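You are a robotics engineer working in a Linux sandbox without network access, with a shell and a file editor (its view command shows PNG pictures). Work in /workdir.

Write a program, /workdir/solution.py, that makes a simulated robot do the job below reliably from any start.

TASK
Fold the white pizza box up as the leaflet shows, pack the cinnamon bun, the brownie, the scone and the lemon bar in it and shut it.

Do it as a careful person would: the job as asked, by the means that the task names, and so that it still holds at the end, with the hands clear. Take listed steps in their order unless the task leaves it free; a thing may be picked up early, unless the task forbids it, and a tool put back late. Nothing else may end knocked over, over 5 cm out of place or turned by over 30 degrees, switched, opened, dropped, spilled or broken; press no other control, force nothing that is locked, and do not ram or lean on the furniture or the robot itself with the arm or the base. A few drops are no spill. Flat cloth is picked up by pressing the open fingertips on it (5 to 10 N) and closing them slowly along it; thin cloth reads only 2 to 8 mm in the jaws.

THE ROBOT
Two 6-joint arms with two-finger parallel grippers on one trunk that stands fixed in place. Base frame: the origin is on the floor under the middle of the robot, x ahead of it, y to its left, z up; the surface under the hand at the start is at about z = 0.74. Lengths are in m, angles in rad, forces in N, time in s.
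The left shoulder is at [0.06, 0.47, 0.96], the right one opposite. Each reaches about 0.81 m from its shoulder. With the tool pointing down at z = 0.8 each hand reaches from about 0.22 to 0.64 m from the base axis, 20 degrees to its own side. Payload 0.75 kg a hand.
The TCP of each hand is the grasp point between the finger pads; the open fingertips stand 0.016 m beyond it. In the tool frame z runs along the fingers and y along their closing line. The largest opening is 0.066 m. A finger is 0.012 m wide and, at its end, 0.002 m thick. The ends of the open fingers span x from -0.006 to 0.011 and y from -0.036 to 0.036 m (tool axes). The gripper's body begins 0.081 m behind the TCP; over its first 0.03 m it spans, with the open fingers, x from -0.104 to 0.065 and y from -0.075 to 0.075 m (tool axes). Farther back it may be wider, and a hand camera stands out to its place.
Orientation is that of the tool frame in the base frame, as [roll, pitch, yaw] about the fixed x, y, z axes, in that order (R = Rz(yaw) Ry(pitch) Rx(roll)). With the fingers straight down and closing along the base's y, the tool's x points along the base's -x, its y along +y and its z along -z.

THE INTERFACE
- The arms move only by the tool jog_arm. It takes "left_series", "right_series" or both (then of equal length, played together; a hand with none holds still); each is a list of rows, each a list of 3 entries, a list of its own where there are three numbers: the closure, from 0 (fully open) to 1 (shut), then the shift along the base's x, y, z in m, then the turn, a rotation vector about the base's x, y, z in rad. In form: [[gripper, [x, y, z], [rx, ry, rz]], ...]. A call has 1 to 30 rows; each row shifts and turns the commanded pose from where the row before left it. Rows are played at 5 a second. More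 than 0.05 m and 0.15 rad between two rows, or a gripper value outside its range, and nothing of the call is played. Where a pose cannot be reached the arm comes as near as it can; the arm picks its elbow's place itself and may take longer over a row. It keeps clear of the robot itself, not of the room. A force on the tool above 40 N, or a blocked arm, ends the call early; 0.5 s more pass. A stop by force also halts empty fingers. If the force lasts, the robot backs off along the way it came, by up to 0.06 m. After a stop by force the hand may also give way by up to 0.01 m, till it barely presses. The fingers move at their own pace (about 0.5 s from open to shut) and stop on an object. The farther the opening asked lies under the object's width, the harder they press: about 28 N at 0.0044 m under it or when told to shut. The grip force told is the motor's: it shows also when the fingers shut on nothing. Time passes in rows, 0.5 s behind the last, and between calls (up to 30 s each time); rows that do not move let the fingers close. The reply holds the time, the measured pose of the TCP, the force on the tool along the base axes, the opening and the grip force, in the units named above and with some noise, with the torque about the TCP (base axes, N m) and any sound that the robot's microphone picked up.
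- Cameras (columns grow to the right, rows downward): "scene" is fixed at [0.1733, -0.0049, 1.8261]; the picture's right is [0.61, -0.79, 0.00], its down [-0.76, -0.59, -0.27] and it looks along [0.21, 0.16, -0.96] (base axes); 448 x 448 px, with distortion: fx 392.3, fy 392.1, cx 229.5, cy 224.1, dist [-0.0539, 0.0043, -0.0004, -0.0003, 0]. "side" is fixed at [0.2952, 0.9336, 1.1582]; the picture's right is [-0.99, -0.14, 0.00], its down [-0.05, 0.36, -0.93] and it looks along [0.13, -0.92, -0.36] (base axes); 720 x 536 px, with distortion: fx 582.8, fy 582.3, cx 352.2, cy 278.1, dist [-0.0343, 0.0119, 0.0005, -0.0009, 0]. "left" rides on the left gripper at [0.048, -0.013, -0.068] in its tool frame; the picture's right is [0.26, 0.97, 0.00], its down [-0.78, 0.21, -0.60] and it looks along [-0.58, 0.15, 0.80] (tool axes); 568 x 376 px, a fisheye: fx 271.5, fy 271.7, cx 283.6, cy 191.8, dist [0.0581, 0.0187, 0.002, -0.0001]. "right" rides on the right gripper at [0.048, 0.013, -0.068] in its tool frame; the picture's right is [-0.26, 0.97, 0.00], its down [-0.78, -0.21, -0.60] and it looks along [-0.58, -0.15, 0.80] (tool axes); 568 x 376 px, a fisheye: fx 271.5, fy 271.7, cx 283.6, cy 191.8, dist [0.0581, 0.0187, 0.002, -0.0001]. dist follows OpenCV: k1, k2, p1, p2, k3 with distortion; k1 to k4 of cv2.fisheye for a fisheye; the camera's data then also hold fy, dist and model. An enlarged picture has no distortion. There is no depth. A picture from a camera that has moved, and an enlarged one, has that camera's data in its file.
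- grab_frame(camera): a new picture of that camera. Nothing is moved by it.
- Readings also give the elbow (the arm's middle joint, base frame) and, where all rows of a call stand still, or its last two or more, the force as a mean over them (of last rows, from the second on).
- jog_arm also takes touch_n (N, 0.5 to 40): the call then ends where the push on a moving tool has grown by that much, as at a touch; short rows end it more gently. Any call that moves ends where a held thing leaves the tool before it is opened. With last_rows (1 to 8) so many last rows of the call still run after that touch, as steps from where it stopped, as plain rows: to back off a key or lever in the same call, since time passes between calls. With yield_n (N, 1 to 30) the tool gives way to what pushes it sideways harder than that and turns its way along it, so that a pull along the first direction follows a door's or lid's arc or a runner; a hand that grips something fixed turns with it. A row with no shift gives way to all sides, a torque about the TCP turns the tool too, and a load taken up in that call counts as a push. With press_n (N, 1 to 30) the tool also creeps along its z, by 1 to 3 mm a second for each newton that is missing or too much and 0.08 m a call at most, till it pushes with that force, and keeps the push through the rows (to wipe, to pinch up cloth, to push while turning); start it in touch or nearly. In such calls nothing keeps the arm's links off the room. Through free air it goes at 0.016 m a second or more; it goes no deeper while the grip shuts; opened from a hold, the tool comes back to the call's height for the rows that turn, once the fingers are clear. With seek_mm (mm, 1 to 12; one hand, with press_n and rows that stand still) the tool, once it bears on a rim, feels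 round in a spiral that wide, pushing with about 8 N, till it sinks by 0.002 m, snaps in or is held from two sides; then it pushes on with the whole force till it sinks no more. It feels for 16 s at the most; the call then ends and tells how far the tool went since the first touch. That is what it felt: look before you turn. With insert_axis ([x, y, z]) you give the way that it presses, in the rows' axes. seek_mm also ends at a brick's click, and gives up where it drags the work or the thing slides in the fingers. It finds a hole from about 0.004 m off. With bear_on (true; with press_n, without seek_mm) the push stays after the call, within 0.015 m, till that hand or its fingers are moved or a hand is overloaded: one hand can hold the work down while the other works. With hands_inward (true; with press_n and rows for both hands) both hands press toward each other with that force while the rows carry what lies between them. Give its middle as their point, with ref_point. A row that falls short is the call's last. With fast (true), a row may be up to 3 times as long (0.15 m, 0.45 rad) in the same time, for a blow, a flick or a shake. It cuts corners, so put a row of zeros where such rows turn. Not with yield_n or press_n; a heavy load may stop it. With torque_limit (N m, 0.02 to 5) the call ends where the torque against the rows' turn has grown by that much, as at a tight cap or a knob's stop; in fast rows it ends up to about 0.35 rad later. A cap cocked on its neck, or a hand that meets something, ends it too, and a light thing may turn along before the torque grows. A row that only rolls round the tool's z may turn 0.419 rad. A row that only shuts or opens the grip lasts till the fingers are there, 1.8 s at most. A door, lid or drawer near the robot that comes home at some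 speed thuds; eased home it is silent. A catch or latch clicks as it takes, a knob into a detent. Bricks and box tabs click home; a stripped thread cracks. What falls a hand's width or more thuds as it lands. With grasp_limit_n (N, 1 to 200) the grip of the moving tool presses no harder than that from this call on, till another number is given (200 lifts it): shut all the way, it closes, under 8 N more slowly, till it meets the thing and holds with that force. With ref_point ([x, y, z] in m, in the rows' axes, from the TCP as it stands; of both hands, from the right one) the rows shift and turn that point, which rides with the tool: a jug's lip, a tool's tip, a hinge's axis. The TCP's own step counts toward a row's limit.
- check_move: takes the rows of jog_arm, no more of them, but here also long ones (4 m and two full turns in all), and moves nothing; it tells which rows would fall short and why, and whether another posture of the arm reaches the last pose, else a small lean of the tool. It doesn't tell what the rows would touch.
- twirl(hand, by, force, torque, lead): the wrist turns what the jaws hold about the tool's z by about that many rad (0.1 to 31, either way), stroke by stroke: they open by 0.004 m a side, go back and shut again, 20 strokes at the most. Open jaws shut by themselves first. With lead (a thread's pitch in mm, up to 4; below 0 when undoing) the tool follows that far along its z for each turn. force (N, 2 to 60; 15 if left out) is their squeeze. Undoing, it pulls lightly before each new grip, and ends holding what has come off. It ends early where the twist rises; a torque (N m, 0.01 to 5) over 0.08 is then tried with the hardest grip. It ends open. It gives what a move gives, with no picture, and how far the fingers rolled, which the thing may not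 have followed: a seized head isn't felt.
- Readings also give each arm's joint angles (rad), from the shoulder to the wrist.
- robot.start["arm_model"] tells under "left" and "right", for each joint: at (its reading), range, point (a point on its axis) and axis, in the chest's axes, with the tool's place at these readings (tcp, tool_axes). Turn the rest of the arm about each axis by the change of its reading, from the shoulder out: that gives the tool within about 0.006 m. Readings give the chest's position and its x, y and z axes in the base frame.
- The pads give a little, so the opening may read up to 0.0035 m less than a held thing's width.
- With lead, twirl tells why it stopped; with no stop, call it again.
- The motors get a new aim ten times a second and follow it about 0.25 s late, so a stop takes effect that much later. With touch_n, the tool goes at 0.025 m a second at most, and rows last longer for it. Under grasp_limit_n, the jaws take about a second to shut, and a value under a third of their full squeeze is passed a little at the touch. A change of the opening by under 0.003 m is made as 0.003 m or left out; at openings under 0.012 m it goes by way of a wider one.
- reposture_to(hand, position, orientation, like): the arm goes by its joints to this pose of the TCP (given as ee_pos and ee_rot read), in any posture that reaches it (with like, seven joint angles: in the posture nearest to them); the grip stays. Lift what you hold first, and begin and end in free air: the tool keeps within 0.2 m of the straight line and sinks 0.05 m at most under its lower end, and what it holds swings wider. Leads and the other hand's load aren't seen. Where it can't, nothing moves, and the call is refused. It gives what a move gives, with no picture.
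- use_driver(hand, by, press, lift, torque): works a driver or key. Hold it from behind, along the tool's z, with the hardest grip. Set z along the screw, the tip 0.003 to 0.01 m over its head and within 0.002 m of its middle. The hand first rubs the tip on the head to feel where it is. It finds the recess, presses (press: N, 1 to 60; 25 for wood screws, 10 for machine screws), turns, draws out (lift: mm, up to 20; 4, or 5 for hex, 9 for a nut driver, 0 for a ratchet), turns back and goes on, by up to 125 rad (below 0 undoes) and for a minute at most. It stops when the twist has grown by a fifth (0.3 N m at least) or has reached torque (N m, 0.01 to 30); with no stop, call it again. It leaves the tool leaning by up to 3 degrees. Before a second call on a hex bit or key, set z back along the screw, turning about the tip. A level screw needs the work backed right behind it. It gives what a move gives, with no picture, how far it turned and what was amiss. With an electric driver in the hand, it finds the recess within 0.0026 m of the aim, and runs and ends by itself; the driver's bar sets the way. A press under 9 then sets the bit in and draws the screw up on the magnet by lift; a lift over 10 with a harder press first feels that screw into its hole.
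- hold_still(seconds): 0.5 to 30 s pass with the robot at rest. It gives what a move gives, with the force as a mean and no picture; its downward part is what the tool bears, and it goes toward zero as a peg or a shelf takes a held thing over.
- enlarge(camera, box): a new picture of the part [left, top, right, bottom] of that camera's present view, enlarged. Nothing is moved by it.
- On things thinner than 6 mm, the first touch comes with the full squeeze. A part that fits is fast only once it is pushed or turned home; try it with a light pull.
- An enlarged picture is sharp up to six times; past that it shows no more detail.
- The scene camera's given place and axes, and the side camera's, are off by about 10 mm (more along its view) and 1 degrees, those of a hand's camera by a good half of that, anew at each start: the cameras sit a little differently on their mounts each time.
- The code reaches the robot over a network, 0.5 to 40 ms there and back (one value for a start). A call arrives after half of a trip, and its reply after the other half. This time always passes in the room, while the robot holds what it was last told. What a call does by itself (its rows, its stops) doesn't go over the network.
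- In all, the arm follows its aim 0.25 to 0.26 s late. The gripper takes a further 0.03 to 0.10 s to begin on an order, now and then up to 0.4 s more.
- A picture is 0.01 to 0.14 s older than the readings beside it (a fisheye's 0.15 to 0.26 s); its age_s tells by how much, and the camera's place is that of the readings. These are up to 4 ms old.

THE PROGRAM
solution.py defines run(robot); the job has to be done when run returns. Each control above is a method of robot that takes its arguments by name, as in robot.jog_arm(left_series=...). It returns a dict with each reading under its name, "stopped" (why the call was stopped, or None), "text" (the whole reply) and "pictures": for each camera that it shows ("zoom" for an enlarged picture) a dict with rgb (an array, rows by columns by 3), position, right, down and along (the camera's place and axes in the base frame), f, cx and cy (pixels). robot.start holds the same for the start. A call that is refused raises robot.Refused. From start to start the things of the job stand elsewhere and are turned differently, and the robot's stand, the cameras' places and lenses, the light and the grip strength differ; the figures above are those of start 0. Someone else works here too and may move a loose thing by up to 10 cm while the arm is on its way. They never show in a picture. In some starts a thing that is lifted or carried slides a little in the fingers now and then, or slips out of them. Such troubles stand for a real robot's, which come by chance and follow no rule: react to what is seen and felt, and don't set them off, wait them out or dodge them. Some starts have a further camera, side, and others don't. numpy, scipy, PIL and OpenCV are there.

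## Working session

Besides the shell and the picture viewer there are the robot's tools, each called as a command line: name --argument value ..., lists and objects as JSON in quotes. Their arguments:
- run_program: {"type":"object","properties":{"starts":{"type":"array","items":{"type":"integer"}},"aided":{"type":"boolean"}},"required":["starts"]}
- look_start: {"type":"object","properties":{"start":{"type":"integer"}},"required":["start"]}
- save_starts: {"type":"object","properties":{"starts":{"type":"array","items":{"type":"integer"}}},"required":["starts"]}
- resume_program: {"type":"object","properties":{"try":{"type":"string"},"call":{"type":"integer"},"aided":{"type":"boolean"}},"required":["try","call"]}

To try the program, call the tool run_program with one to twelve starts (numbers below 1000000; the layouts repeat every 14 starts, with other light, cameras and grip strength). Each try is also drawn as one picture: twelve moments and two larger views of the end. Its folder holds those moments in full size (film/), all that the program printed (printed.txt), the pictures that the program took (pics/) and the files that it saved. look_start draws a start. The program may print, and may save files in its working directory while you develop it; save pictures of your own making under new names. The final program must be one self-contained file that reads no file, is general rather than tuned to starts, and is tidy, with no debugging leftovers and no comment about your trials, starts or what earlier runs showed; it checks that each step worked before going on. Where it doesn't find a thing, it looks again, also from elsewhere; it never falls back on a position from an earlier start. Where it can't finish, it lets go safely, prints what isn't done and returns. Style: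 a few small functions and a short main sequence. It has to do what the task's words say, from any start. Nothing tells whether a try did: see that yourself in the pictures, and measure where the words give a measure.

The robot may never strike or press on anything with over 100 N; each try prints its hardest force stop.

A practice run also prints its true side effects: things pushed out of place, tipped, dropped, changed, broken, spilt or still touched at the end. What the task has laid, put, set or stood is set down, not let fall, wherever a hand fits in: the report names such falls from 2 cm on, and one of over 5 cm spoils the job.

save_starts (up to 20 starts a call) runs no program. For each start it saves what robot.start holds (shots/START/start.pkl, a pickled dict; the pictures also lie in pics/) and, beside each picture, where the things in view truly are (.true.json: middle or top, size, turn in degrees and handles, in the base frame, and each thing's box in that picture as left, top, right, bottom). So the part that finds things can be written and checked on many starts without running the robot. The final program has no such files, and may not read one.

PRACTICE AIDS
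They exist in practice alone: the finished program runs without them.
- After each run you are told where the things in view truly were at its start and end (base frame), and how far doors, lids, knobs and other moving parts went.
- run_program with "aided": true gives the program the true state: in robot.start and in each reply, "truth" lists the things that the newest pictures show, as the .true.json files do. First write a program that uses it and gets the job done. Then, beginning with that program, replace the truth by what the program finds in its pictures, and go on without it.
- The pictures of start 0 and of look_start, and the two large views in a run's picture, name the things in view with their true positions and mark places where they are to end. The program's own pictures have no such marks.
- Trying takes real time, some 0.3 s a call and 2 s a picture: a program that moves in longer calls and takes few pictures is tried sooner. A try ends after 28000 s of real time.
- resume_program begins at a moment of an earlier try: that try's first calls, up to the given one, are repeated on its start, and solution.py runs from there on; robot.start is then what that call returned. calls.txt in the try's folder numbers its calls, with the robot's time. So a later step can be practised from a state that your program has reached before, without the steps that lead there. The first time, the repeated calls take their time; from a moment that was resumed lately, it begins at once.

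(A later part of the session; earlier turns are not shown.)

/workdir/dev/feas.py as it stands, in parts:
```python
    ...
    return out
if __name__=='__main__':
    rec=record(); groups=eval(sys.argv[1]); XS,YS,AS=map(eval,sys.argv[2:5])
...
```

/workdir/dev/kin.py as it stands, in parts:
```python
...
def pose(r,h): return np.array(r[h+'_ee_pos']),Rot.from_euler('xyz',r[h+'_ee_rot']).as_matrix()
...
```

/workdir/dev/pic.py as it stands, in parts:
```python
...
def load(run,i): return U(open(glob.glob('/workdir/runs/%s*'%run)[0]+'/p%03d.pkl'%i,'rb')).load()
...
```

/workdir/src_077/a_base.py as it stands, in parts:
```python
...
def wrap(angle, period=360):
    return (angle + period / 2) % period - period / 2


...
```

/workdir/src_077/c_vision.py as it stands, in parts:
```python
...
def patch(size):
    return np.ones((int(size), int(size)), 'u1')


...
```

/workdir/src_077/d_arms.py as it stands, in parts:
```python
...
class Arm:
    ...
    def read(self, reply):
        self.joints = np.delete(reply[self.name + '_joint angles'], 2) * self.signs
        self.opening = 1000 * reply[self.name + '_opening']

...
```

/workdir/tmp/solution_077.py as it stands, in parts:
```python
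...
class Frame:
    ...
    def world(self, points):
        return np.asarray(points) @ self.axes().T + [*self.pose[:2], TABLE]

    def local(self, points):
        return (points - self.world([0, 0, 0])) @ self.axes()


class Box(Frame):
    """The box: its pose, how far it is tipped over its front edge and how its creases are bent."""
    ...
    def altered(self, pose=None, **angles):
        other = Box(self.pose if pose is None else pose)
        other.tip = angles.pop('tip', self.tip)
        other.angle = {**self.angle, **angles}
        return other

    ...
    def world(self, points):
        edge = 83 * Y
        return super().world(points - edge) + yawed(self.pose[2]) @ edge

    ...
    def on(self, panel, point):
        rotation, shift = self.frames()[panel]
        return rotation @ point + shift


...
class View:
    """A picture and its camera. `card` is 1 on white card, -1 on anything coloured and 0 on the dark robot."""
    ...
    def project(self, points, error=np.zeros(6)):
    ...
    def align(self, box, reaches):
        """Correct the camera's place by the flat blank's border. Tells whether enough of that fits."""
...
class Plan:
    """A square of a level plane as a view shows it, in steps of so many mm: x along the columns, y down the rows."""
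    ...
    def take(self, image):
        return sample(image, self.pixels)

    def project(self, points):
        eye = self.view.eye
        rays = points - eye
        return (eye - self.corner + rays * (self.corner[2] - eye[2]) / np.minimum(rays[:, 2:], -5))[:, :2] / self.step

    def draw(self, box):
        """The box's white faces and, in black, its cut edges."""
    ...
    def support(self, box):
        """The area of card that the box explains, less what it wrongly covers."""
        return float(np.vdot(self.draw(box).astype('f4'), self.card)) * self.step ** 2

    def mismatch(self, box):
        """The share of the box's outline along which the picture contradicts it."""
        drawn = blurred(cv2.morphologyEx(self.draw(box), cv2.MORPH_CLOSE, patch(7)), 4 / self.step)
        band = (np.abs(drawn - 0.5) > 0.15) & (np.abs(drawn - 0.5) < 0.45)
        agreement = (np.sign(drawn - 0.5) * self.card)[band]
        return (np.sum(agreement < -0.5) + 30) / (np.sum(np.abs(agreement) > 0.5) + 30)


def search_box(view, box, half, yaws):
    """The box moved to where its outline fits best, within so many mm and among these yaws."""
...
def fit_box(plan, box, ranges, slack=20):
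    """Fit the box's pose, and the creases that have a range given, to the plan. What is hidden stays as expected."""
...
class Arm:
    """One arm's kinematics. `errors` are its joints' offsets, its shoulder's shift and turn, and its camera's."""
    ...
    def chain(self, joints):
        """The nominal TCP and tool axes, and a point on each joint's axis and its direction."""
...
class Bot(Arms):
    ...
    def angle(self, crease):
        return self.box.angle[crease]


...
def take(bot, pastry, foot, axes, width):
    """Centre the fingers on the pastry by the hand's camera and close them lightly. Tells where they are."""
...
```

```bash
cd /workdir; cat runs/078_start167/pics/281_zoom.json; cat > tmp/re167.py <<'E'
import sys, json, cv2, numpy as np
sys.path.insert(0,'/workdir')
from PIL import Image
import importlib.util
spec=importlib.util.spec_from_file_location('S', sys.argv[1] if len(sys.argv)>1 else '/workdir/tmp/solution_077.py'); S=importlib.util.module_from_spec(spec); sys.modules['S']=S; spec.loader.exec_module(S)
D='/workdir/runs/078_start167/pics/'
def pic(n):
    j=json.load(open(D+n+'.json')); j['rgb']=np.array(Image.open(D+n+'.png').convert('RGB')); return j
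sc=S.View(pic('003_scene'))
box=S.search_box(sc,S.Box([400,-50,0]),300,range(-180,180,5))
v=S.View(pic('004_zoom')); v.eye,v.axes=sc.eye,sc.axes
m=box.world([0,-70,0]); box=S.fit_box(S.Plan(v,m,310,1.5),box,{}); print(v.align(box,(6,3,2)),box.pose)
eye,axes=v.eye,v.axes; print(eye)
def view(n):
    v=S.View(pic(n)); v.eye,v.axes=eye,axes; return v
def look(n,box,ranges={},slack=20,**e):
    before=box.altered(**e)
    corners = before.world([before.on('flap', -329 * S.Y), before.on('inner', 190 * S.Y), 90 * S.Y, -90 * S.Y])
    middle, size = (corners.min(0) + corners.max(0)) / 2, np.linalg.norm(np.ptp(corners, axis=0)) / 2 + 170
    plan=S.Plan(view(n),before.world([0,before.local(middle)[1],0]),size,1.2)
    b=S.fit_box(plan,before,ranges,slack)
    print(n,b.pose.round(1),{k:round(b.angle[k],1) for k in ranges},round(plan.mismatch(b),3),round(plan.support(b)))
    return b,plan
b=S.Box([400,-75,0]).altered(**{k:88 for k in S.PANELS if 'side' in k or 'ear' in k})
b=S.search_box(view('261_zoom'),b,100,range(-20,20,2)); b,_=look('261_zoom',b)
b,_=look('272_zoom',b,{'front':(0,30)},front=13)
b,_=look('275_zoom',b)
b2,plan=look('281_zoom',b,{'front':(0,80)},front=49)
for a in range(0,80,5): print(a, round(plan.support(b2.altered(front=a))), round(plan.mismatch(b2.altered(front=a)),3))
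b3,_=look('281_zoom',b,{'front':(0,80),'rim':(-20,60),'inner':(-20,60)},front=49)
def ov(plan,b):
    im=np.clip(plan.take(plan.view.rgb)*1.6,0,255).astype('u1')[...,::-1].copy()
    d=plan.draw(b); e=cv2.morphologyEx(d,cv2.MORPH_GRADIENT,np.ones((2,2),'u1'))>0; im[e]=(0,0,255); return im
c=((plan.card+1)*127).astype('u1')
cv2.imwrite('/workdir/tmp/m.png',np.hstack([ov(plan,b2),ov(plan,b3),cv2.cvtColor(c,cv2.COLOR_GRAY2BGR)]))
E
python3 tmp/re167.py
```

```text
{"position": [0.2773, 0.3983, 1.7387], "right": [-0.8802, -0.4746, 0.0], "down": [-0.4527, 0.8395, -0.3006], "along": [0.1427, -0.2646, -0.9538], "f": 932.4, "cx": 65.7, "cy": 427.8, "age_s": 0.077}True [429.98367478  -9.35648251   4.16817762]
[ 247.4734145   392.767008   1738.85290246]
261_zoom [375.4 -77.9   0.6] {} 0.06 82073
272_zoom [376.6 -78.1  -1.2] {'front': np.float64(5.1)} 0.076 53689
275_zoom [376.1 -60.5  -2. ] {} 0.214 48490
281_zoom [378.3 -64.   -1.8] {'front': np.float64(0.0)} 0.229 44367
0 44367 0.229
5 44142 0.23
10 43815 0.231
15 43411 0.233
20 42922 0.234
25 42320 0.234
30 41584 0.237
35 41015 0.226
40 40728 0.213
45 40934 0.202
50 41432 0.196
55 42134 0.186
60 42374 0.161
65 41351 0.201
70 40464 0.208
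75 40452 0.212
281_zoom [379.  -62.1  -2.4] {'front': np.float64(0.4), 'rim': np.float64(-11.0), 'inner': np.float64(-3.3)} 0.241 44516
```

View /workdir/tmp/m.png

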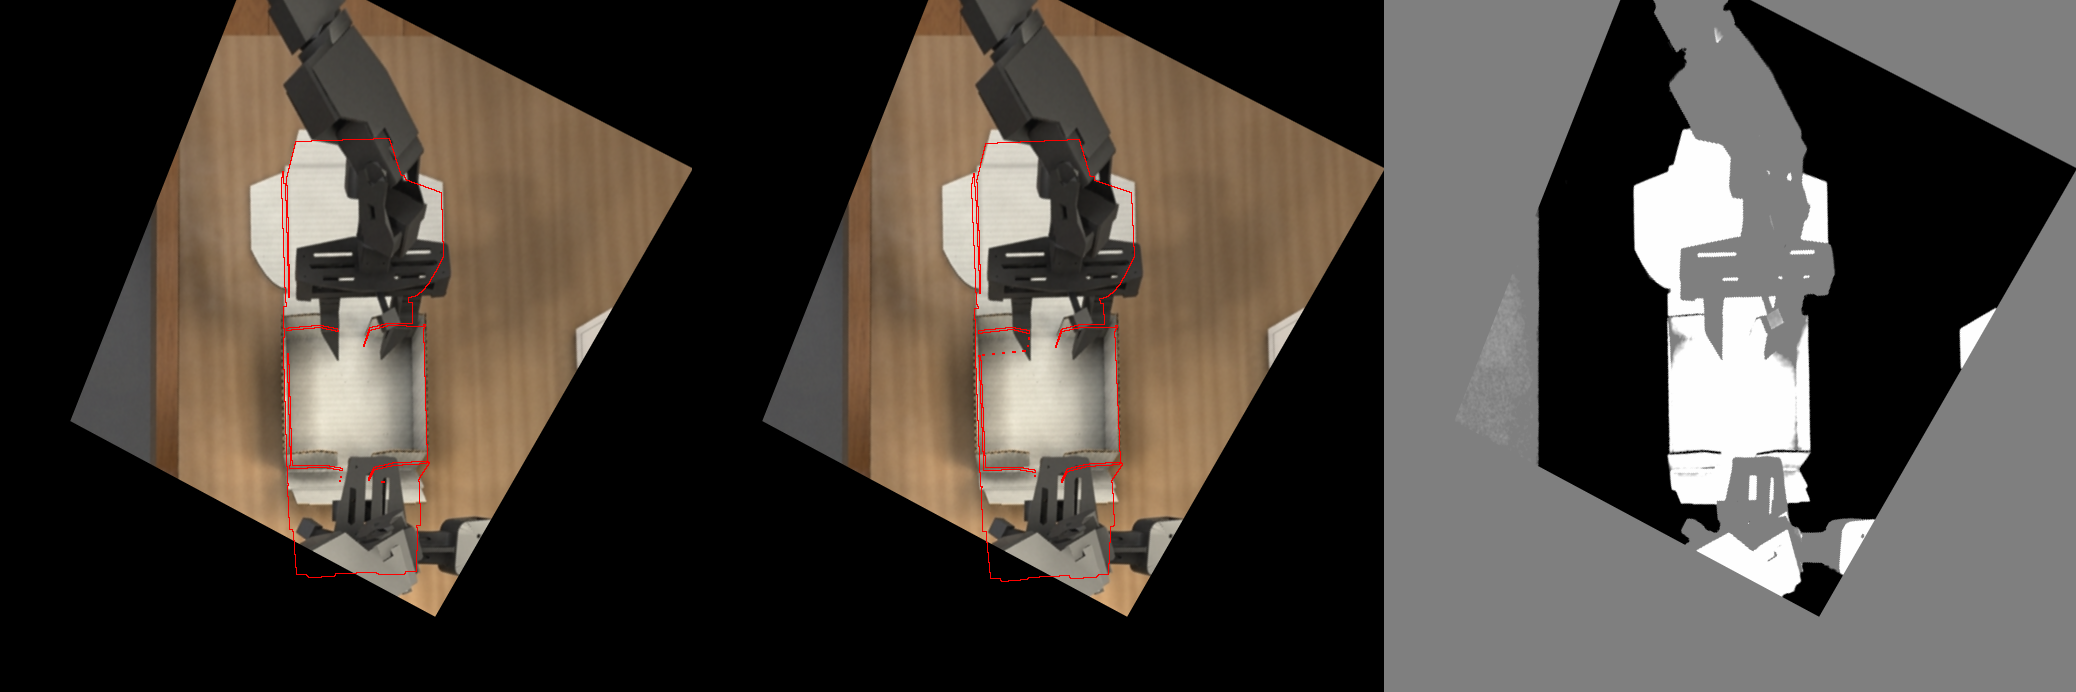

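```bash
cd /workdir; cat dev/suffix.py | head -120; ls runs | tail -60 | tr '\n' ' '; for d in runs/07[0-6]*; do ls $d/log.pkl 2>/dev/null; done | tr '\n' ' '; nproc
```

```text
import pickle, time, traceback, sys
np.set_printoptions(linewidth=220, suppress=True, precision=1)
_D = dict(calls=0, n=0, truth=[], clock=0, job='', pic=None, log=None)
_NAMES = {'right side': 'near side', 'left side': 'far side', 'right front ear': 'near front ear', 'right back ear': 'near back ear',
          'left front ear': 'far front ear', 'left back ear': 'far back ear', 'front wall': 'front', 'wall top': 'rim', 'inner wall': 'inner',
          'back wall': 'back', 'lid': 'lid', 'right lid wing': 'near wing', 'left lid wing': 'far wing', 'lid flap': 'flap'}
def _short(n): return ''.join(w[0] for w in n.split()).upper() if ' ' in n else n
def log(*a):
    if _D['log'] is None: _D['log'] = open('trace.txt', 'w')
    print(*a, file=_D['log'], flush=True)
class _P(pickle.Pickler):
    def persistent_id(s, o): return o.__name__ if isinstance(o, type) and globals().get(o.__name__) is o and o.__module__ == __name__ else None
class _U(pickle.Unpickler):
    def persistent_load(s, n): return globals()[n]
def _dump(o, name):
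    with open(name, 'wb') as f: _P(f).dump(o)
_read = Arm.read
def _myread(s, reply):
    _read(s, reply); s.load = np.r_[reply[s.name + '_contact_force'], 1000 * np.array(reply[s.name + '_torque'])]
Arm.read = _myread
_call = Arms.call
def _mycall(s, control, **k):
    r = _call(s, control, **k); _D['calls'] += 1; _D['clock'] = r.get('clock', _D['clock'])
    f = sys._getframe(1)
    while f.f_code.co_name in ('play', 'go', 'swing', 'wait', 'rise', 'step_aside', 'scene_view', 'hand_view', 'go_on', '<listcomp>'): f = f.f_back
    where = '%s:%d' % (f.f_code.co_name, f.f_lineno)
    if control in ('grab_frame', 'enlarge'):
        _D['truth'] = r.get('truth') or []; _D['n'] += 1
        p = _D['pic'] = r['pictures']['zoom' if control == 'enlarge' else k['camera']]
        log('  pic', _D['n'], 'call', _D['calls'], k['camera'], where)
        _dump(dict(p=p, truth=_D['truth'], q={h: a.joints for h, a in s.arms.items()}, box=s.box, scene=(s.scene.eye, s.scene.axes)), 'p%03d.pkl' % _D['n'])
    else:
        B = yawed(s.box.pose[2]).T
        with open('log.pkl', 'ab') as out: pickle.dump(dict(call=_D['calls'], where=where, control=control, moved=[h for h in HANDS if h + '_series' in k], stopped=r['stopped'], clock=r['clock'],
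            **{h: dict(q=a.joints, cmd=tuple(a.commanded), load=a.load, wanted=a.wanted, sent=a.sent, heading=a.heading, force=a.aim.force, errors=a.errors.copy()) for h, a in s.arms.items()}), out)
        hs = [h for h in HANDS if control == 'hold_still' or h + '_series' in k or k.get('hand') == h]
        log('c%d %.0fs %s' % (_D['calls'], r['clock'], where), *['| %s e%s F%s o%.1f' % (h[0], (B @ s.arms[h].lag()).round().astype(int), (-B @ s.arms[h].load[:3]).round().astype(int), s.arms[h].opening) for h in hs])
    for l in r['text'].split('\n'):
        if l and not l.startswith(('clock', 'left_', 'right_', 'chest', 'left joints', 'right joints', 'stops so far', 'taken')) and 'of its own' not in l: log('  >>', l[:170])
    return r
Arms.call = _mycall
def _true():
    T = {t['name']: t for t in _D['truth']}; B = T.get('white pizza box')
    return T, (None if B is None else np.array([1000 * B['centre'][0], 1000 * B['centre'][1], wrap(B['yaw'] - 180)])), {_NAMES[n[16:]]: t['now'] for n, t in T.items() if n[16:] in _NAMES}
_fit = fit_box
def fit_box(plan, box, ranges, *a, **k):
    t = time.process_time(); out = _fit(plan, box, ranges, *a, **k); T, pose, ang = _true()
    im = np.clip(plan.take(plan.view.rgb)[..., ::-1], 0, 255).astype('u1').copy()
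    for name, (R, sh) in out.frames().items():
        P = out.world(np.c_[PANELS[name][3], np.full(len(PANELS[name][3]), 1.5)] @ R.T + sh)
        cv2.polylines(im, [np.round(16 * plan.project(P)).astype('i4')], True, (0, 0, 255), 1, cv2.LINE_AA, 4)
    cv2.imwrite('z%03d.png' % _D['n'], np.ascontiguousarray(im.transpose(1, 0, 2)[::-1, ::-1]))
    log('  L%d' % _D['n'], out.pose, 'moved', out.pose - box.pose, 'mis %.2f' % plan.mismatch(out), '' if pose is None else 'err %s' % (out.pose - pose), 'tip %.0f' % out.tip if out.tip else '',
        *['%s=%.0f/%s' % (_short(n), out.angle[n], '%.0f' % ang[n] if n in ang else '?') for n in PANELS if n in ranges or (n in ang and abs(ang[n] - out.angle[n]) > 5)], '%.1fs' % (time.process_time() - t))
    return out
_align = View.align
def _myalign(s, box, reaches):
    e, A = s.eye, s.axes; ok = _align(s, box, reaches); log('  align', ok, np.array(getattr(s, 'quality', 0)), s.eye - e, np.degrees(turn_vector(s.axes @ A.T))); return ok
View.align = _myalign
_fit_arms = fit_arms
def fit_arms(bot, shots):
    before = bot.box.pose.copy(); r = _fit_arms(bot, shots); log('  fit_arms %.2f' % r, len(shots), 'gauge', bot.box.pose - before)
    for h, a in bot.arms.items(): log('   ', h, a.errors * np.repeat([1000, 1000, 1, 1000, 1, 1000], 3))
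    _dump([(a.name, g, v.eye, v.axes) for a, g, v in shots], 'shots.pkl')
    return r
_find = find_pastry
def find_pastry(view, pastry, *a, **k):
    r = _find(view, pastry, *a, **k); t = _true()[0].get(pastry.name)
    log('  food', pastry.name, '%.2f' % r[0], r[1], r[2], *([] if t is None else ['err', r[1][:2] - 1000 * np.array(t['centre'][:2]), 'yaw', t['yaw'], 'tilt', t['tilt']])); return r
_succeeds = succeeds
def succeeds(bot, what, step, *arguments):
    k = [j[0] for j in JOB].index(what)
    if k < _D.get('first', 0): return True
    if k >= int(OPT.get('stop', 99)): raise StopIteration
    _dump(({n: v for n, v in vars(bot).items() if n != 'robot'}, k, _D['calls'], _D['n']), 'job%02d.state' % k)
    log('JOB', k, what, 'call', _D['calls'], '%.0fs' % _D['clock'])
    def traced(*a):
        try: ok = step(*a)
        except Exception as e:
            log('  !!', repr(e)); raise
        if not ok: log('  !! not yet')
        return ok
    return _succeeds(bot, what, traced, *arguments)
_Bot, _run = Bot, run
def run(robot):
    if 'state' in OPT:
        state, _D['first'], _D['calls'], _D['n'] = _U(open(OPT['state'], 'rb')).load()
        def init(s, robot): vars(s).update(state, robot=robot)
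        Bot.__init__ = init
    try: _run(robot)
    except StopIteration: print('stopped as asked')
    except Exception: print(traceback.format_exc()[-1500:])
if 'hand' in OPT:
    _views = views_of
    def views_of(bot, areas):
        for k, v in enumerate(_views(bot, areas)):
            if k == len(areas): yield v
066_start22 066_start23 066_start26 067_start36 067_start45 067_start46 067_start47 067_start48 067_start49 068_start38 068_start51 068_start52 068_start53 069_start38 069_start54 069_start55 069_start58 069_start61 069_start66 070_start38 070_start54 070_start64 070_start65 070_start66 070_start80 071_start108 071_start38 071_start66 071_start94 072_start54 073_start54 074_start140 074_start141 074_start142 074_start143 074_start144 074_start145 074_start146 075_start147 075_start148 075_start149 075_start150 075_start151 075_start152 075_start153 076_start143 077_start154 077_start155 077_start156 077_start157 077_start158 077_start159 077_start160 078_start161 078_start162 078_start163 078_start164 078_start165 078_start166 078_start167 runs/070_start38/log.pkl runs/070_start54/log.pkl runs/070_start64/log.pkl runs/070_start65/log.pkl runs/070_start66/log.pkl runs/070_start80/log.pkl runs/071_start108/log.pkl runs/071_start38/log.pkl runs/071_start66/log.pkl runs/071_start94/log.pkl runs/072_start54/log.pkl runs/073_start54/log.pkl runs/076_start143/log.pkl 2
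```

```bash
cd /workdir; for d in runs/06[5-9]* runs/07[0-3]* runs/076*; do n=$(ls $d/p[0-9]*.pkl 2>/dev/null | wc -l); e=$(grep -c ' err ' $d/trace.txt 2>/dev/null); echo -n "$(basename $d):$n:$e "; done; echo; df -h /workdir | tail -1; cat > tmp/maskev.py <<'E'
import sys, glob, pickle, cv2, numpy as np, importlib.util, re, os
spec=importlib.util.spec_from_file_location('S','/workdir/tmp/solution_077.py'); S=importlib.util.module_from_spec(spec); sys.modules['S']=S; spec.loader.exec_module(S)
class U(pickle.Unpickler):
    def persistent_load(s,n): return getattr(S,n)
def load(f): return U(open(f,'rb')).load()
def arm(name,q):
    r={name+'_joint angles':[0]*7,name+'_opening':0.06}; a=S.Arm(name,r); a.joints=q; return a
def view(d):
    v=S.View(d['p']); v.eye,v.axes=d['scene']; return v
E
cat > tmp/gal.py <<'E'
from maskev import *
ims=[]
for run,ns in [(a.split(':')[0],list(map(int,a.split(':')[1].split(',')))) for a in sys.argv[1:]]:
  for n in ns:
    d=load('/workdir/runs/%s/p%03d.pkl'%(run,n)); v=view(d)
    im=np.clip(v.rgb*1.5,0,255).astype('u1')[...,::-1].copy()
    im[v.card>0.3]=(im[v.card>0.3]*[1,1,0.5]).astype('u1')
    for h,q in d['q'].items():
        tcp,axes,pts,_=arm(h,q).chain(q)
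        for p,r,c in [(tcp-axes[:,2]*k,45,(0,0,255)) for k in (130,200)]+[(pts[3]+(pts[2]-pts[3])*k,45,(0,255,0)) for k in (0.3,0.6,1)]+[(tcp+axes@[-90,0,-110],35,(255,0,255)),(tcp+axes@[60,0,-80],20,(0,255,255))]:
            cv2.circle(im,tuple(int(x) for x in v.project(p)),int(r*v.lens['f']/np.linalg.norm(p-v.eye)),c,1,cv2.LINE_AA)
    ims.append(cv2.resize(im,(500,500),interpolation=cv2.INTER_AREA))
while len(ims)%4: ims.append(ims[0]*0)
cv2.imwrite('/workdir/tmp/m.png',np.vstack([np.hstack(ims[k:k+4]) for k in range(0,len(ims),4)]))
E
grep -n 'pic ' runs/070_start64/trace.txt | sed -n 25,110p | awk '{print $3,$6,$7}' | tr '\n' ';'
```

```text
065_start12:0: 066_start22:32:32 066_start23:150:164 066_start26:130:141 067_start36:122:133 067_start45:108:119 067_start46:111:122 067_start47:95:97 067_start48:118:128 067_start49:107:118 068_start38:60:69 068_start51:124:138 068_start52:170:181 068_start53:108:122 069_start38:75:88 069_start54:88:89 069_start55:108:121 069_start58:115:128 069_start61:110:123 069_start66:72:82 070_start38:156:173 070_start54:116:129 070_start64:133:146 070_start65:125:138 070_start66:128:140 070_start80:154:168 071_start108:21:26 071_start38:22:27 071_start66:20:25 071_start94:20:25 072_start54:27:12 073_start54:51:45 076_start143:36:41 
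/dev/vda        252G   22G   60G  27% /
25 left calibrate:804;26 left calibrate:804;27 right calibrate:804;28 right calibrate:804;29 right calibrate:804;30 right calibrate:804;31 right calibrate:804;32 right calibrate:804;33 right calibrate:804;34 right calibrate:804;35 right calibrate:804;36 right calibrate:804;37 scene look:715;38 scene look:715;39 scene survey:834;40 scene find_pastries:817;41 scene look:715;42 scene look:715;43 scene look:715;44 scene look:715;45 scene look:715;46 scene look:715;47 scene look:715;48 scene look:715;49 scene look:715;50 scene look:715;51 scene look:715;52 scene look:715;53 scene look:715;54 scene look:715;55 scene look:715;56 scene look:715;57 scene look:715;58 scene look:715;59 scene look:715;60 scene look:715;61 scene look:715;62 scene look:715;63 scene look:715;64 scene look:715;65 scene look:715;66 scene look:715;67 scene look:715;68 scene look:715;69 scene look:715;70 scene look:715;71 scene look:715;72 scene look:715;73 scene look:715;74 scene look:715;75 scene look:715;76 scene look:715;77 scene look:715;78 scene look:715;79 scene look:715;80 scene look:715;81 scene look:715;82 scene look:715;83 scene look:715;84 scene look:715;85 scene look:715;86 scene look:715;87 scene look:715;88 scene look:715;89 scene look:715;90 scene look:715;91 scene look:715;92 scene look:715;93 scene look:715;94 scene look:715;95 scene look:715;96 scene look:715;97 scene look:715;98 scene look:715;99 scene look:715;100 scene look:715;101 scene look:715;102 scene look:715;103 scene locate:1399;104 left pack:1441;105 scene look:715;106 scene look:715;107 scene locate:1399;108 scene look:715;109 scene locate:1399;110 left pack:1441;
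```

```bash
cd /workdir/tmp; cat > falsecard.py <<'E'
from maskev import *
N={'right side': 'near side', 'left side': 'far side', 'right front ear': 'near front ear', 'right back ear': 'near back ear','left front ear': 'far front ear', 'left back ear': 'far back ear', 'front wall': 'front', 'wall top': 'rim', 'inner wall': 'inner','back wall': 'back', 'lid': 'lid', 'right lid wing': 'near wing', 'left lid wing': 'far wing', 'lid flap': 'flap'}
out=[]
for run in sorted(glob.glob('/workdir/runs/06[6-9]*')+glob.glob('/workdir/runs/07[0-3]*')):
    tr=open(run+'/trace.txt').read()
    for n in map(int,re.findall(r'pic (\d+) call \d+ scene look',tr)):
        try: d=load(run+'/p%03d.pkl'%n)
        except Exception as e: continue
        v=view(d); b=d['box']; plan=S.Plan(v,b.world([0,-40,0]),330,3)
        far=cv2.dilate(plan.draw(b),S.patch(15))==0
        m=np.zeros(plan.card.shape,'u1')
        for h,q in d['q'].items():
            tcp,axes,pts,_=arm(h,q).chain(q)
            P=plan.project(np.array([tcp-axes[:,2]*90,pts[3],pts[2]])).round().astype('i4')
            cv2.polylines(m,[P],False,1,60)
        out.append((float((np.maximum(plan.card,0)*m*far).sum()*9),os.path.basename(run),n))
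pickle.dump(out,open('fc.pkl','wb'))
import collections
by=collections.defaultdict(list)
for a,r,n in out: by[r].append((round(a),n))
for r,l in by.items(): print(r,len(l),sorted(l)[::-1][:5])
E
time python3 falsecard.py
```

```text
066_start22 20 [(5915, 11), (5606, 15), (4925, 23), (4904, 19), (640, 13)]
066_start23 110 [(11110, 59), (8806, 148), (8155, 63), (8125, 8), (7685, 140)]
066_start26 92 [(7779, 6), (4720, 8), (4076, 51), (3571, 49), (3383, 7)]
067_start36 85 [(25266, 46), (23617, 45), (10543, 48), (9749, 112), (9529, 67)]
067_start45 70 [(13210, 106), (11238, 101), (10328, 41), (9185, 95), (7112, 105)]
067_start46 74 [(7914, 109), (7607, 104), (7387, 55), (7060, 54), (6847, 110)]
067_start47 65 [(12219, 87), (12210, 88), (12202, 89), (7757, 69), (7739, 70)]
067_start48 80 [(8307, 116), (4677, 115), (3088, 61), (2983, 111), (2815, 62)]
067_start49 69 [(5714, 40), (4443, 94), (3844, 41), (3495, 82), (3338, 88)]
068_start38 48 [(8691, 11), (2335, 10), (482, 9), (245, 13), (84, 15)]
068_start51 84 [(10437, 122), (9563, 45), (9353, 121), (7731, 48), (6719, 86)]
068_start52 124 [(24625, 91), (21775, 90), (19281, 17), (17722, 21), (15705, 25)]
068_start53 68 [(11074, 37), (10959, 89), (9339, 55), (8996, 38), (8988, 56)]
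069_start38 63 [(2238, 11), (1482, 10), (197, 9), (42, 17), (39, 13)]
069_start54 62 [(25181, 45), (25033, 44), (9505, 47), (4312, 76), (3225, 38)]
069_start55 71 [(11317, 101), (11304, 95), (11259, 106), (8834, 89), (7596, 54)]
069_start58 77 [(16174, 96), (11478, 108), (11056, 102), (10391, 113), (8772, 112)]
069_start61 72 [(4390, 40), (1249, 39), (136, 103), (123, 36), (122, 37)]
069_start66 62 [(13484, 8), (13285, 9), (12932, 7), (12411, 11), (12127, 18)]
070_start38 110 [(24564, 71), (21966, 70), (19206, 18), (18117, 73), (17876, 16)]
070_start54 78 [(24862, 45), (24395, 44), (10518, 47), (8841, 81), (6007, 109)]
070_start64 95 [(18076, 54), (10619, 131), (9587, 105), (9432, 117), (9336, 123)]
070_start65 87 [(9470, 47), (6239, 115), (6236, 49), (4978, 94), (4238, 76)]
070_start66 91 [(22959, 62), (18965, 18), (17744, 16), (12804, 61), (11035, 15)]
070_start80 110 [(5390, 85), (3809, 90), (3778, 94), (3627, 92), (3490, 91)]
071_start108 15 [(22564, 13), (20101, 15), (17249, 12), (14312, 17), (13489, 14)]
071_start38 16 [(15282, 12), (8710, 14), (8588, 11), (6264, 16), (3513, 13)]
071_start66 14 [(15190, 12), (11331, 11), (11085, 13), (9262, 10), (4331, 18)]
071_start94 14 [(1040, 16), (673, 12), (216, 18), (197, 17), (169, 19)]
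072_start54 12 [(2390, 86), (1607, 87), (0, 112), (0, 108), (0, 107)]
073_start54 19 [(6085, 128), (4692, 117), (3878, 106), (2745, 134), (2417, 86)]
real	0m18.972s
user	0m16.980s
sys	0m1.117s
```

```bash
cd /workdir/tmp; python3 gal.py 066_start23:59,148,63,140 067_start45:106,101,41,95 068_start51:122,45,48,86 069_start58:96,108 070_start64:54,131
```

```text
(no output)
```

View /workdir/tmp/m.png

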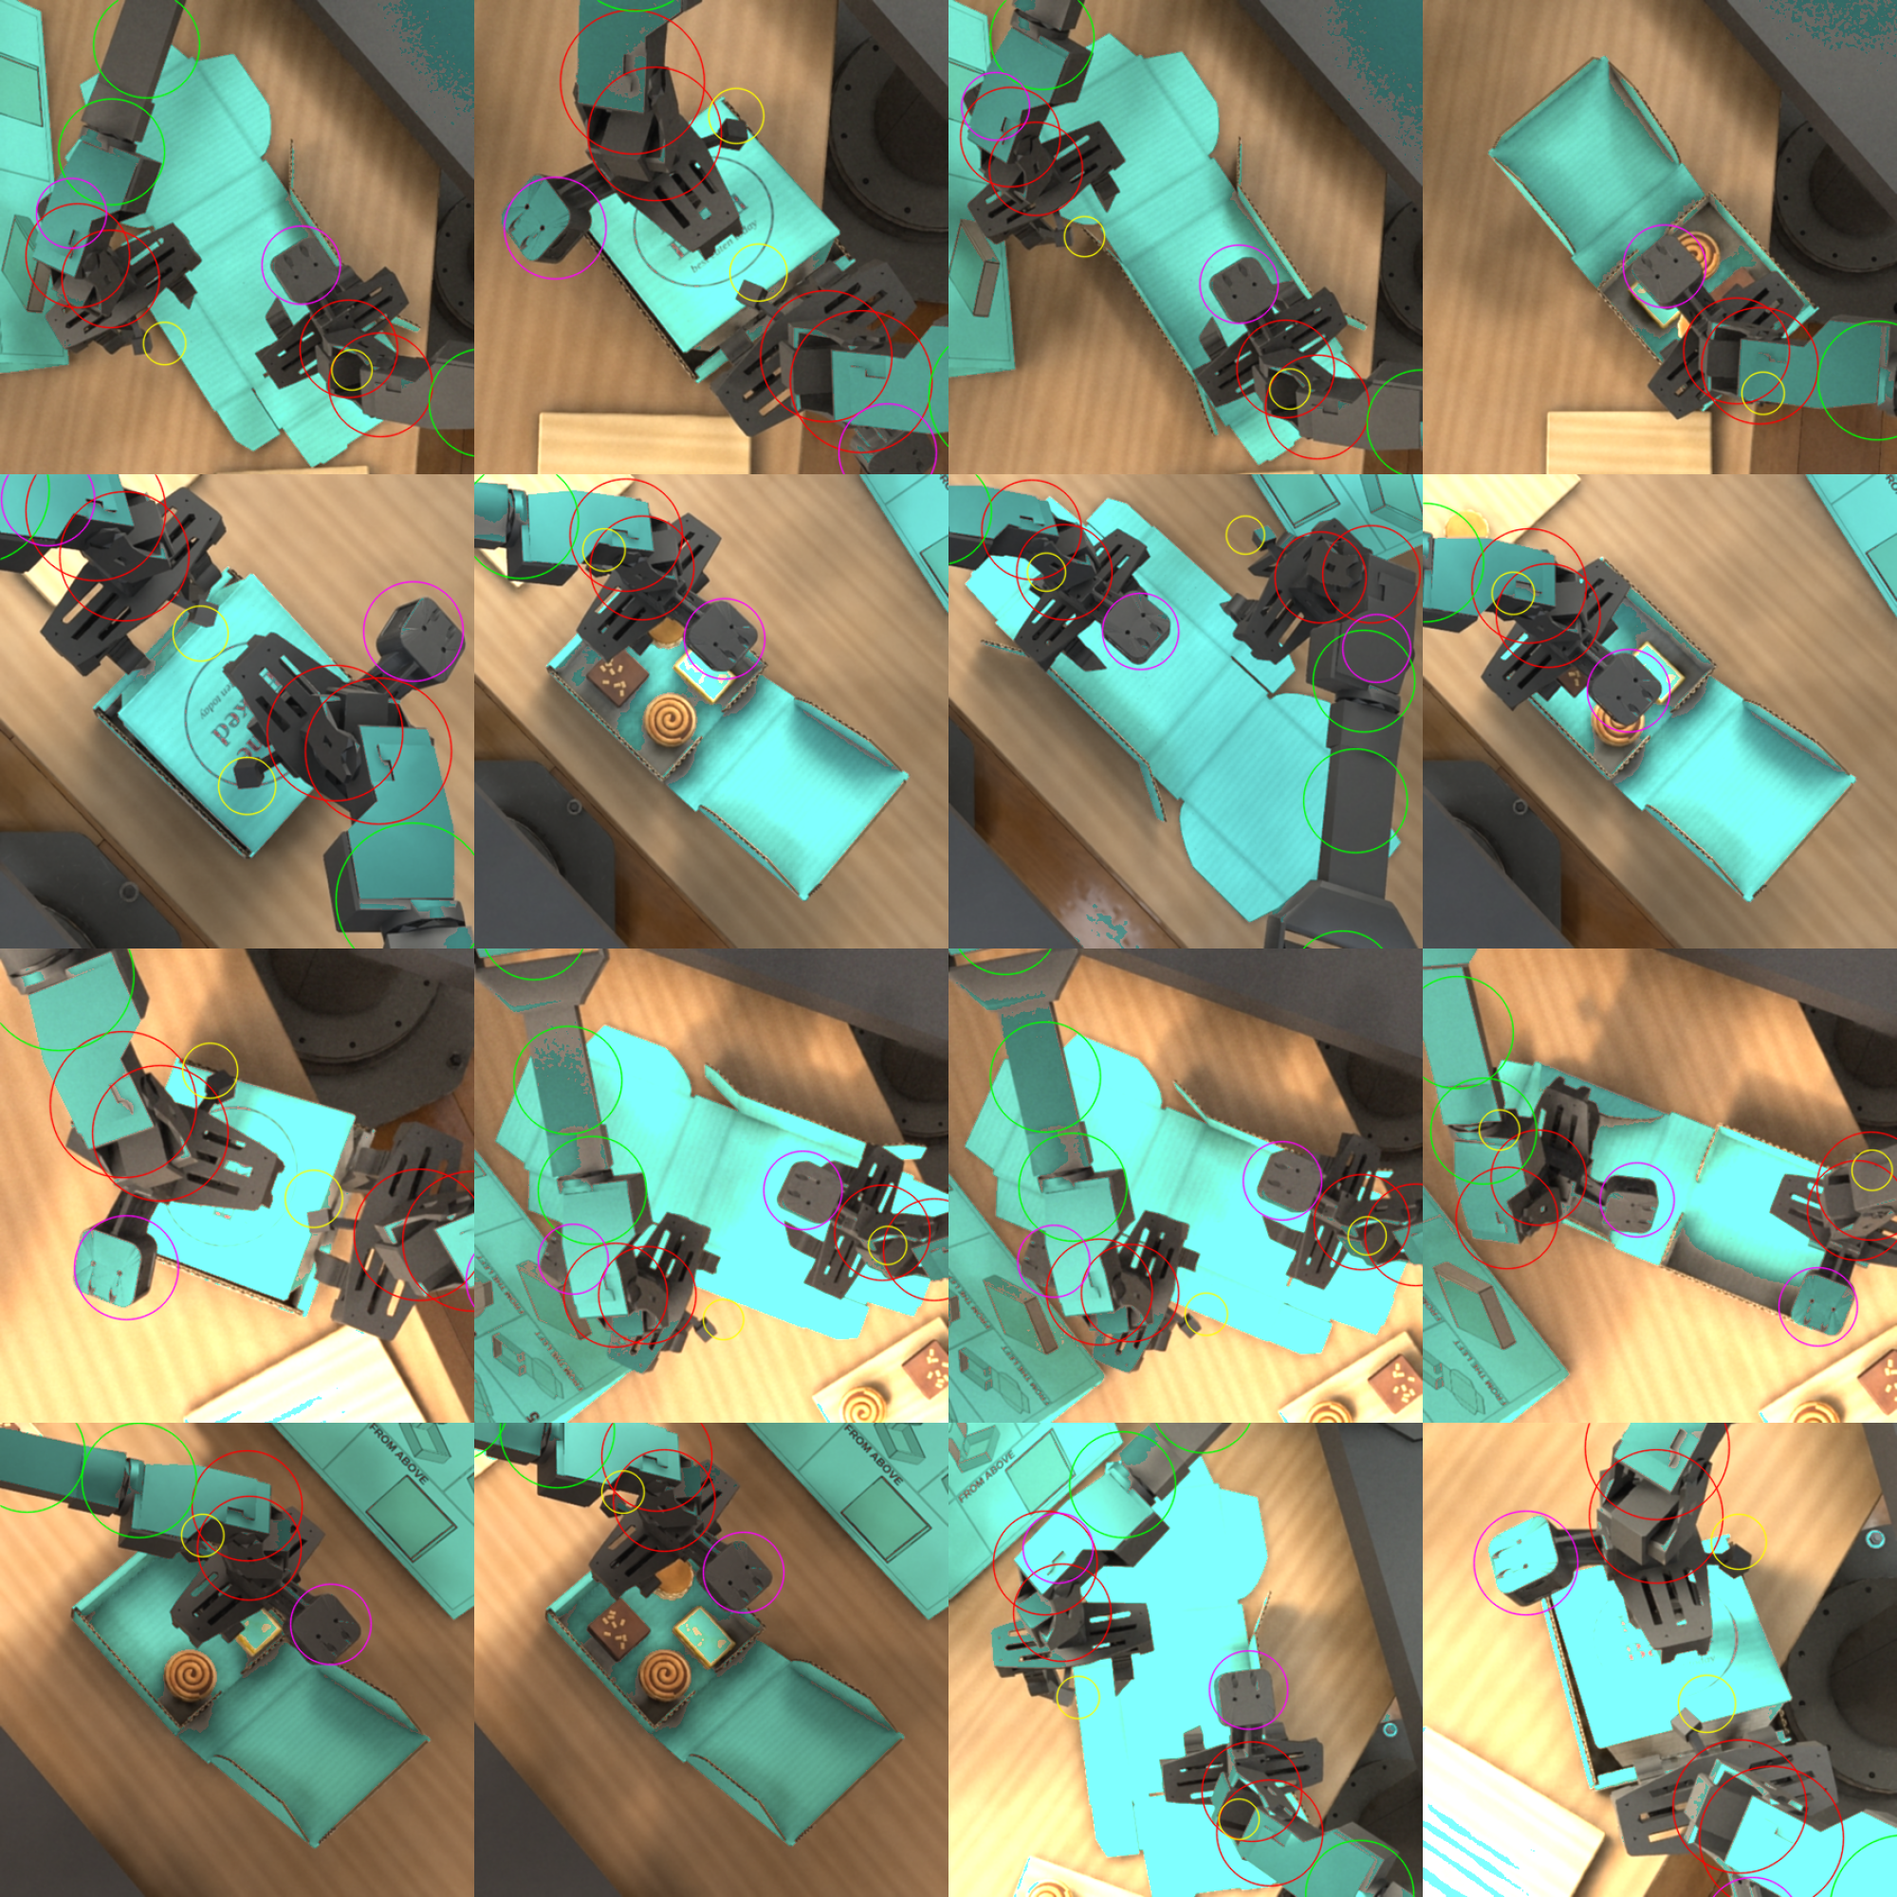

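```bash
cd /workdir/tmp; cat > maskcmp.py <<'E'
from maskev import *
import multiprocessing as mp
cv2.setNumThreads(1)
N={'right side': 'near side', 'left side': 'far side', 'right front ear': 'near front ear', 'right back ear': 'near back ear','left front ear': 'far front ear', 'left back ear': 'far back ear', 'front wall': 'front', 'wall top': 'rim', 'inner wall': 'inner','back wall': 'back', 'lid': 'lid', 'right lid wing': 'near wing', 'left lid wing': 'far wing', 'lid flap': 'flap'}
def hide(v,d):
    for h,q in d['q'].items():
        tcp,axes,pts,_=arm(h,q).chain(q)
        for p,r in [(s,42) for s in np.linspace(pts[3],pts[2],12)]+[(tcp+axes@[-90,0,-110],33),(tcp-160*axes[:,2],33)]:
            cv2.circle(v.card,v.project(p).astype(int).tolist(),int(r*v.lens['f']/np.linalg.norm(p-v.eye)),0,-1)
def work(a):
    run,n,job,line=a
    d=load(run+'/p%03d.pkl'%n); b=d['box']
    T={t['name']:t for t in d['truth']}; B=T.get('white pizza box')
    if B is None: return
    pose=np.array([1000*B['centre'][0],1000*B['centre'][1],S.wrap(B['yaw']-180)]); ang={N[k[16:]]:t['now'] for k,t in T.items() if k[16:] in N}
    R={}
    if job==10 and 'front=' in line and b.angle['front'] in (13,49): R={'front':(0,30) if b.angle['front']==13 else (0,80)}
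    if job==11 and 'front=' in line and 'rim=' in line and b.angle['front']<80: R={'front': (20, 95), 'rim': (0, 100), 'inner': (0, 100)}
    if 12<=job<=22 and 'back=' in line: R={'back':(0,70)}
    corners = b.world([b.on('flap', -329 * S.Y), b.on('inner', 190 * S.Y), 90 * S.Y, -90 * S.Y])
    middle, size = (corners.min(0) + corners.max(0)) / 2, np.linalg.norm(np.ptp(corners, axis=0)) / 2 + 170
    res=[]; plans=[]
    for m in (0,1):
        v=view(d)
        if m: hide(v,d)
        plans.append(S.Plan(v,b.world([0,b.local(middle)[1],0]),size,1.2))
    near=cv2.dilate(plans[0].draw(b),S.patch(40))
    if (np.abs(plans[0].card-plans[1].card)*near).sum()<300: return
    for plan in plans:
        f=S.fit_box(plan,b,R); res.append((f.pose-pose,{k:f.angle[k]-ang.get(k,np.nan) for k in R},plan.mismatch(f),f.pose-b.pose))
    return os.path.basename(run),n,job,res
if __name__=='__main__':
    todo=[]
    for r in '066_start23 067_start45 067_start46 067_start47 068_start51 068_start52 068_start53 069_start55 069_start58 070_start54 070_start64 070_start65 070_start66 070_start80'.split():
        run='/workdir/runs/'+r; job=0; last=None
        for l in open(run+'/trace.txt'):
            if l.startswith('JOB'): job=int(l.split()[1])
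            m=re.match(r'  pic (\d+) call \d+ scene look',l)
            if m: last=int(m[1])
            if last and l.startswith('  L%d '%last):
                if job>=3: todo.append((run,last,job,l))
                last=None
    print(len(todo),flush=True)
    with mp.Pool(2) as p: out=[o for o in p.imap(work,todo,4) if o]
    pickle.dump(out,open('maskcmp.pkl','wb')); print(len(out))
E
export OMP_NUM_THREADS=1 OPENBLAS_NUM_THREADS=1; time python3 maskcmp.py
```

```text
1029
Still running in the background as job /tmp/bash_jobs.1000/33079144f6a1 (pid 18394).
```

```bash
cd /workdir/tmp; cat /tmp/bash_jobs.1000/33079144f6a1/{stdout,stderr,rc}; ps aux | grep maskcmp | head; ls -la maskcmp.pkl
```

```text
1029
agent    18501  0.0  0.0   4320  2684 ?        S    05:52   0:00 grep maskcmpcat: /tmp/bash_jobs.1000/33079144f6a1/rc: No such file or directory
ls: cannot access 'maskcmp.pkl': No such file or directory
```

```bash
cd /workdir/tmp; kill -- -$(cat /tmp/bash_jobs.1000/33079144f6a1/pid) 2>/dev/null; pkill -f maskcmp.py; sleep 1; free -m | head -2
python3 - <<'E'
s=open('maskcmp.py').read()
s=s.replace("""    with mp.Pool(2) as p: out=[o for o in p.imap(work,todo,4) if o]
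    pickle.dump(out,open('maskcmp.pkl','wb')); print(len(out))""","""    import random; random.seed(0); random.shuffle(todo); todo.sort(key=lambda t: t[2] not in (10,11,23))
    out=[]
    with mp.Pool(2,maxtasksperchild=3) as p:
        for k,o in enumerate(p.imap(work,todo,3)):
            if o: out.append(o)
            if k%20==0: pickle.dump(out,open('maskcmp.pkl','wb'))
    pickle.dump(out,open('maskcmp.pkl','wb')); print(len(out))""")
open('maskcmp.py','w').write(s)
E
export OMP_NUM_THREADS=1 OPENBLAS_NUM_THREADS=1; nohup python3 maskcmp.py > maskcmp.log 2>&1 &
sleep 560; ls -la maskcmp.pkl; free -m | head -2
```

```text
               total        used        free      shared  buff/cache   available
Mem:            3984         407        3610          13         181        3577
-rw-r--r-- 1 agent agent 238528 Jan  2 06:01 maskcmp.pkl
               total        used        free      shared  buff/cache   available
Mem:            3984         377        2961          13         876        3607
```

```bash
cd /workdir/tmp; cat maskcmp.log; cat > mc2.py <<'E'
import pickle,numpy as np,collections
np.set_printoptions(precision=1,suppress=True,linewidth=200)
out=pickle.load(open('maskcmp.pkl','rb')); print(len(out))
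# remove each run's constant gauge offset
med={r:np.median([o[3][1][0] for o in out if o[0]==r],0) for r in {o[0] for o in out}}
by=collections.defaultdict(list)
for r,n,job,res in out:
    e=[np.linalg.norm((x[0]-med[r])*(1,1,2)) for x in res]; a=[max([abs(v) for v in x[1].values()],default=np.nan) for x in res]
    by[job].append(e+a+[x[2] for x in res])
    if abs(e[0]-e[1])>3 or abs(a[0]-a[1])>6 or max(res[0][2],res[1][2])>0.22: print(r,n,job,'e',np.array(e),'a',np.array(a),'mis %.2f %.2f'%(res[0][2],res[1][2]))
for j in sorted(by):
    A=np.array(by[j]); print(j,len(A),'pose mean',A[:,:2].mean(0),'max',A[:,:2].max(0),'ang',np.nanmean(A[:,2:4],0) if np.isfinite(A[:,2]).any() else '','mis %.3f %.3f max %.2f %.2f'%(*A[:,4:].mean(0),*A[:,4:].max(0)))
E
python3 mc2.py
```

```text
1029
727
727
070_start65 65 11 e [0.9 0.8] a [9.6 2.7] mis 0.01 0.01
068_start53 106 23 e [2.4 1.6] a [nan nan] mis 0.23 0.10
070_start65 62 10 e [1.3 0.6] a [14.5  3.2] mis 0.02 0.02
068_start53 107 23 e [1.9 1.2] a [nan nan] mis 0.23 0.15
067_start46 80 18 e [7.9 1.8] a [2.5 1.5] mis 0.16 0.10
068_start52 127 17 e [18.7  0.3] a [nan nan] mis 0.19 0.05
068_start51 91 19 e [8.7 0.7] a [2.  2.2] mis 0.10 0.09
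068_start52 131 19 e [21.7  9.2] a [7. 2.] mis 0.15 0.05
068_start52 130 18 e [17.1  0.9] a [5.7 2.5] mis 0.14 0.04
068_start52 132 19 e [15.2  0.4] a [4.5 1.9] mis 0.11 0.05
070_start66 110 19 e [10.6  1.3] a [nan nan] mis 0.12 0.06
067_start46 81 19 e [9.5 1. ] a [2.8 1.5] mis 0.16 0.11
068_start52 123 16 e [9.3 0.6] a [nan nan] mis 0.15 0.05
067_start46 92 20 e [6.3 0.9] a [nan nan] mis 0.20 0.14
070_start65 72 13 e [8.5 1. ] a [6.8 1.4] mis 0.05 0.03
067_start45 77 18 e [1.1 7.5] a [1.4 2. ] mis 0.06 0.04
3 56 pose mean [0.9 0.9] max [2.5 2.7] ang  mis 0.034 0.015 max 0.07 0.03
4 35 pose mean [1.1 1.1] max [2.1 2.1] ang  mis 0.024 0.017 max 0.05 0.03
5 42 pose mean [0.9 0.9] max [1.9 1.7] ang  mis 0.062 0.031 max 0.17 0.14
6 20 pose mean [0.9 0.9] max [1.5 1.4] ang  mis 0.057 0.032 max 0.14 0.05
7 14 pose mean [1. 1.] max [2.2 2. ] ang  mis 0.031 0.025 max 0.07 0.05
8 76 pose mean [0.9 0.9] max [2.4 2.4] ang  mis 0.048 0.025 max 0.11 0.06
9 24 pose mean [1.  0.9] max [2.1 2.1] ang  mis 0.045 0.018 max 0.10 0.06
10 61 pose mean [1.  0.9] max [2.5 2.4] ang [2.4 1.9] mis 0.041 0.019 max 0.14 0.09
11 19 pose mean [1.5 1.5] max [5.7 6. ] ang [6.7 5.6] mis 0.086 0.066 max 0.18 0.13
12 32 pose mean [1. 1.] max [2.3 2.3] ang [0.6 0.6] mis 0.034 0.019 max 0.08 0.06
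13 30 pose mean [1.9 1.8] max [8.5 6.6] ang [0.9 0.7] mis 0.035 0.022 max 0.08 0.07
14 22 pose mean [5.4 5.2] max [8.2 8.2] ang [0.7 0.7] mis 0.026 0.021 max 0.07 0.05
15 26 pose mean [1.7 1.6] max [3.6 3.3] ang [0.6 0.5] mis 0.035 0.018 max 0.09 0.06
16 59 pose mean [1.3 1. ] max [9.3 1.9] ang [0.5 0.5] mis 0.053 0.034 max 0.19 0.10
17 64 pose mean [1.3 0.9] max [18.7  2.2] ang [0.5 0.7] mis 0.068 0.042 max 0.21 0.14
18 21 pose mean [2.7 1.7] max [17.1  7.5] ang [1.8 1.5] mis 0.068 0.047 max 0.16 0.10
19 43 pose mean [3.  1.8] max [21.7  9.2] ang [2.1 1.5] mis 0.067 0.042 max 0.16 0.13
20 14 pose mean [1.7 1.4] max [6.3 2.1] ang  mis 0.073 0.048 max 0.20 0.14
21 12 pose mean [1.5 1.4] max [4.4 4.4] ang  mis 0.060 0.042 max 0.11 0.11
22 15 pose mean [1.8 1.9] max [4.7 4.7] ang  mis 0.056 0.044 max 0.14 0.13
23 42 pose mean [1.8 1.5] max [3.3 3.4] ang  mis 0.112 0.086 max 0.23 0.20
```

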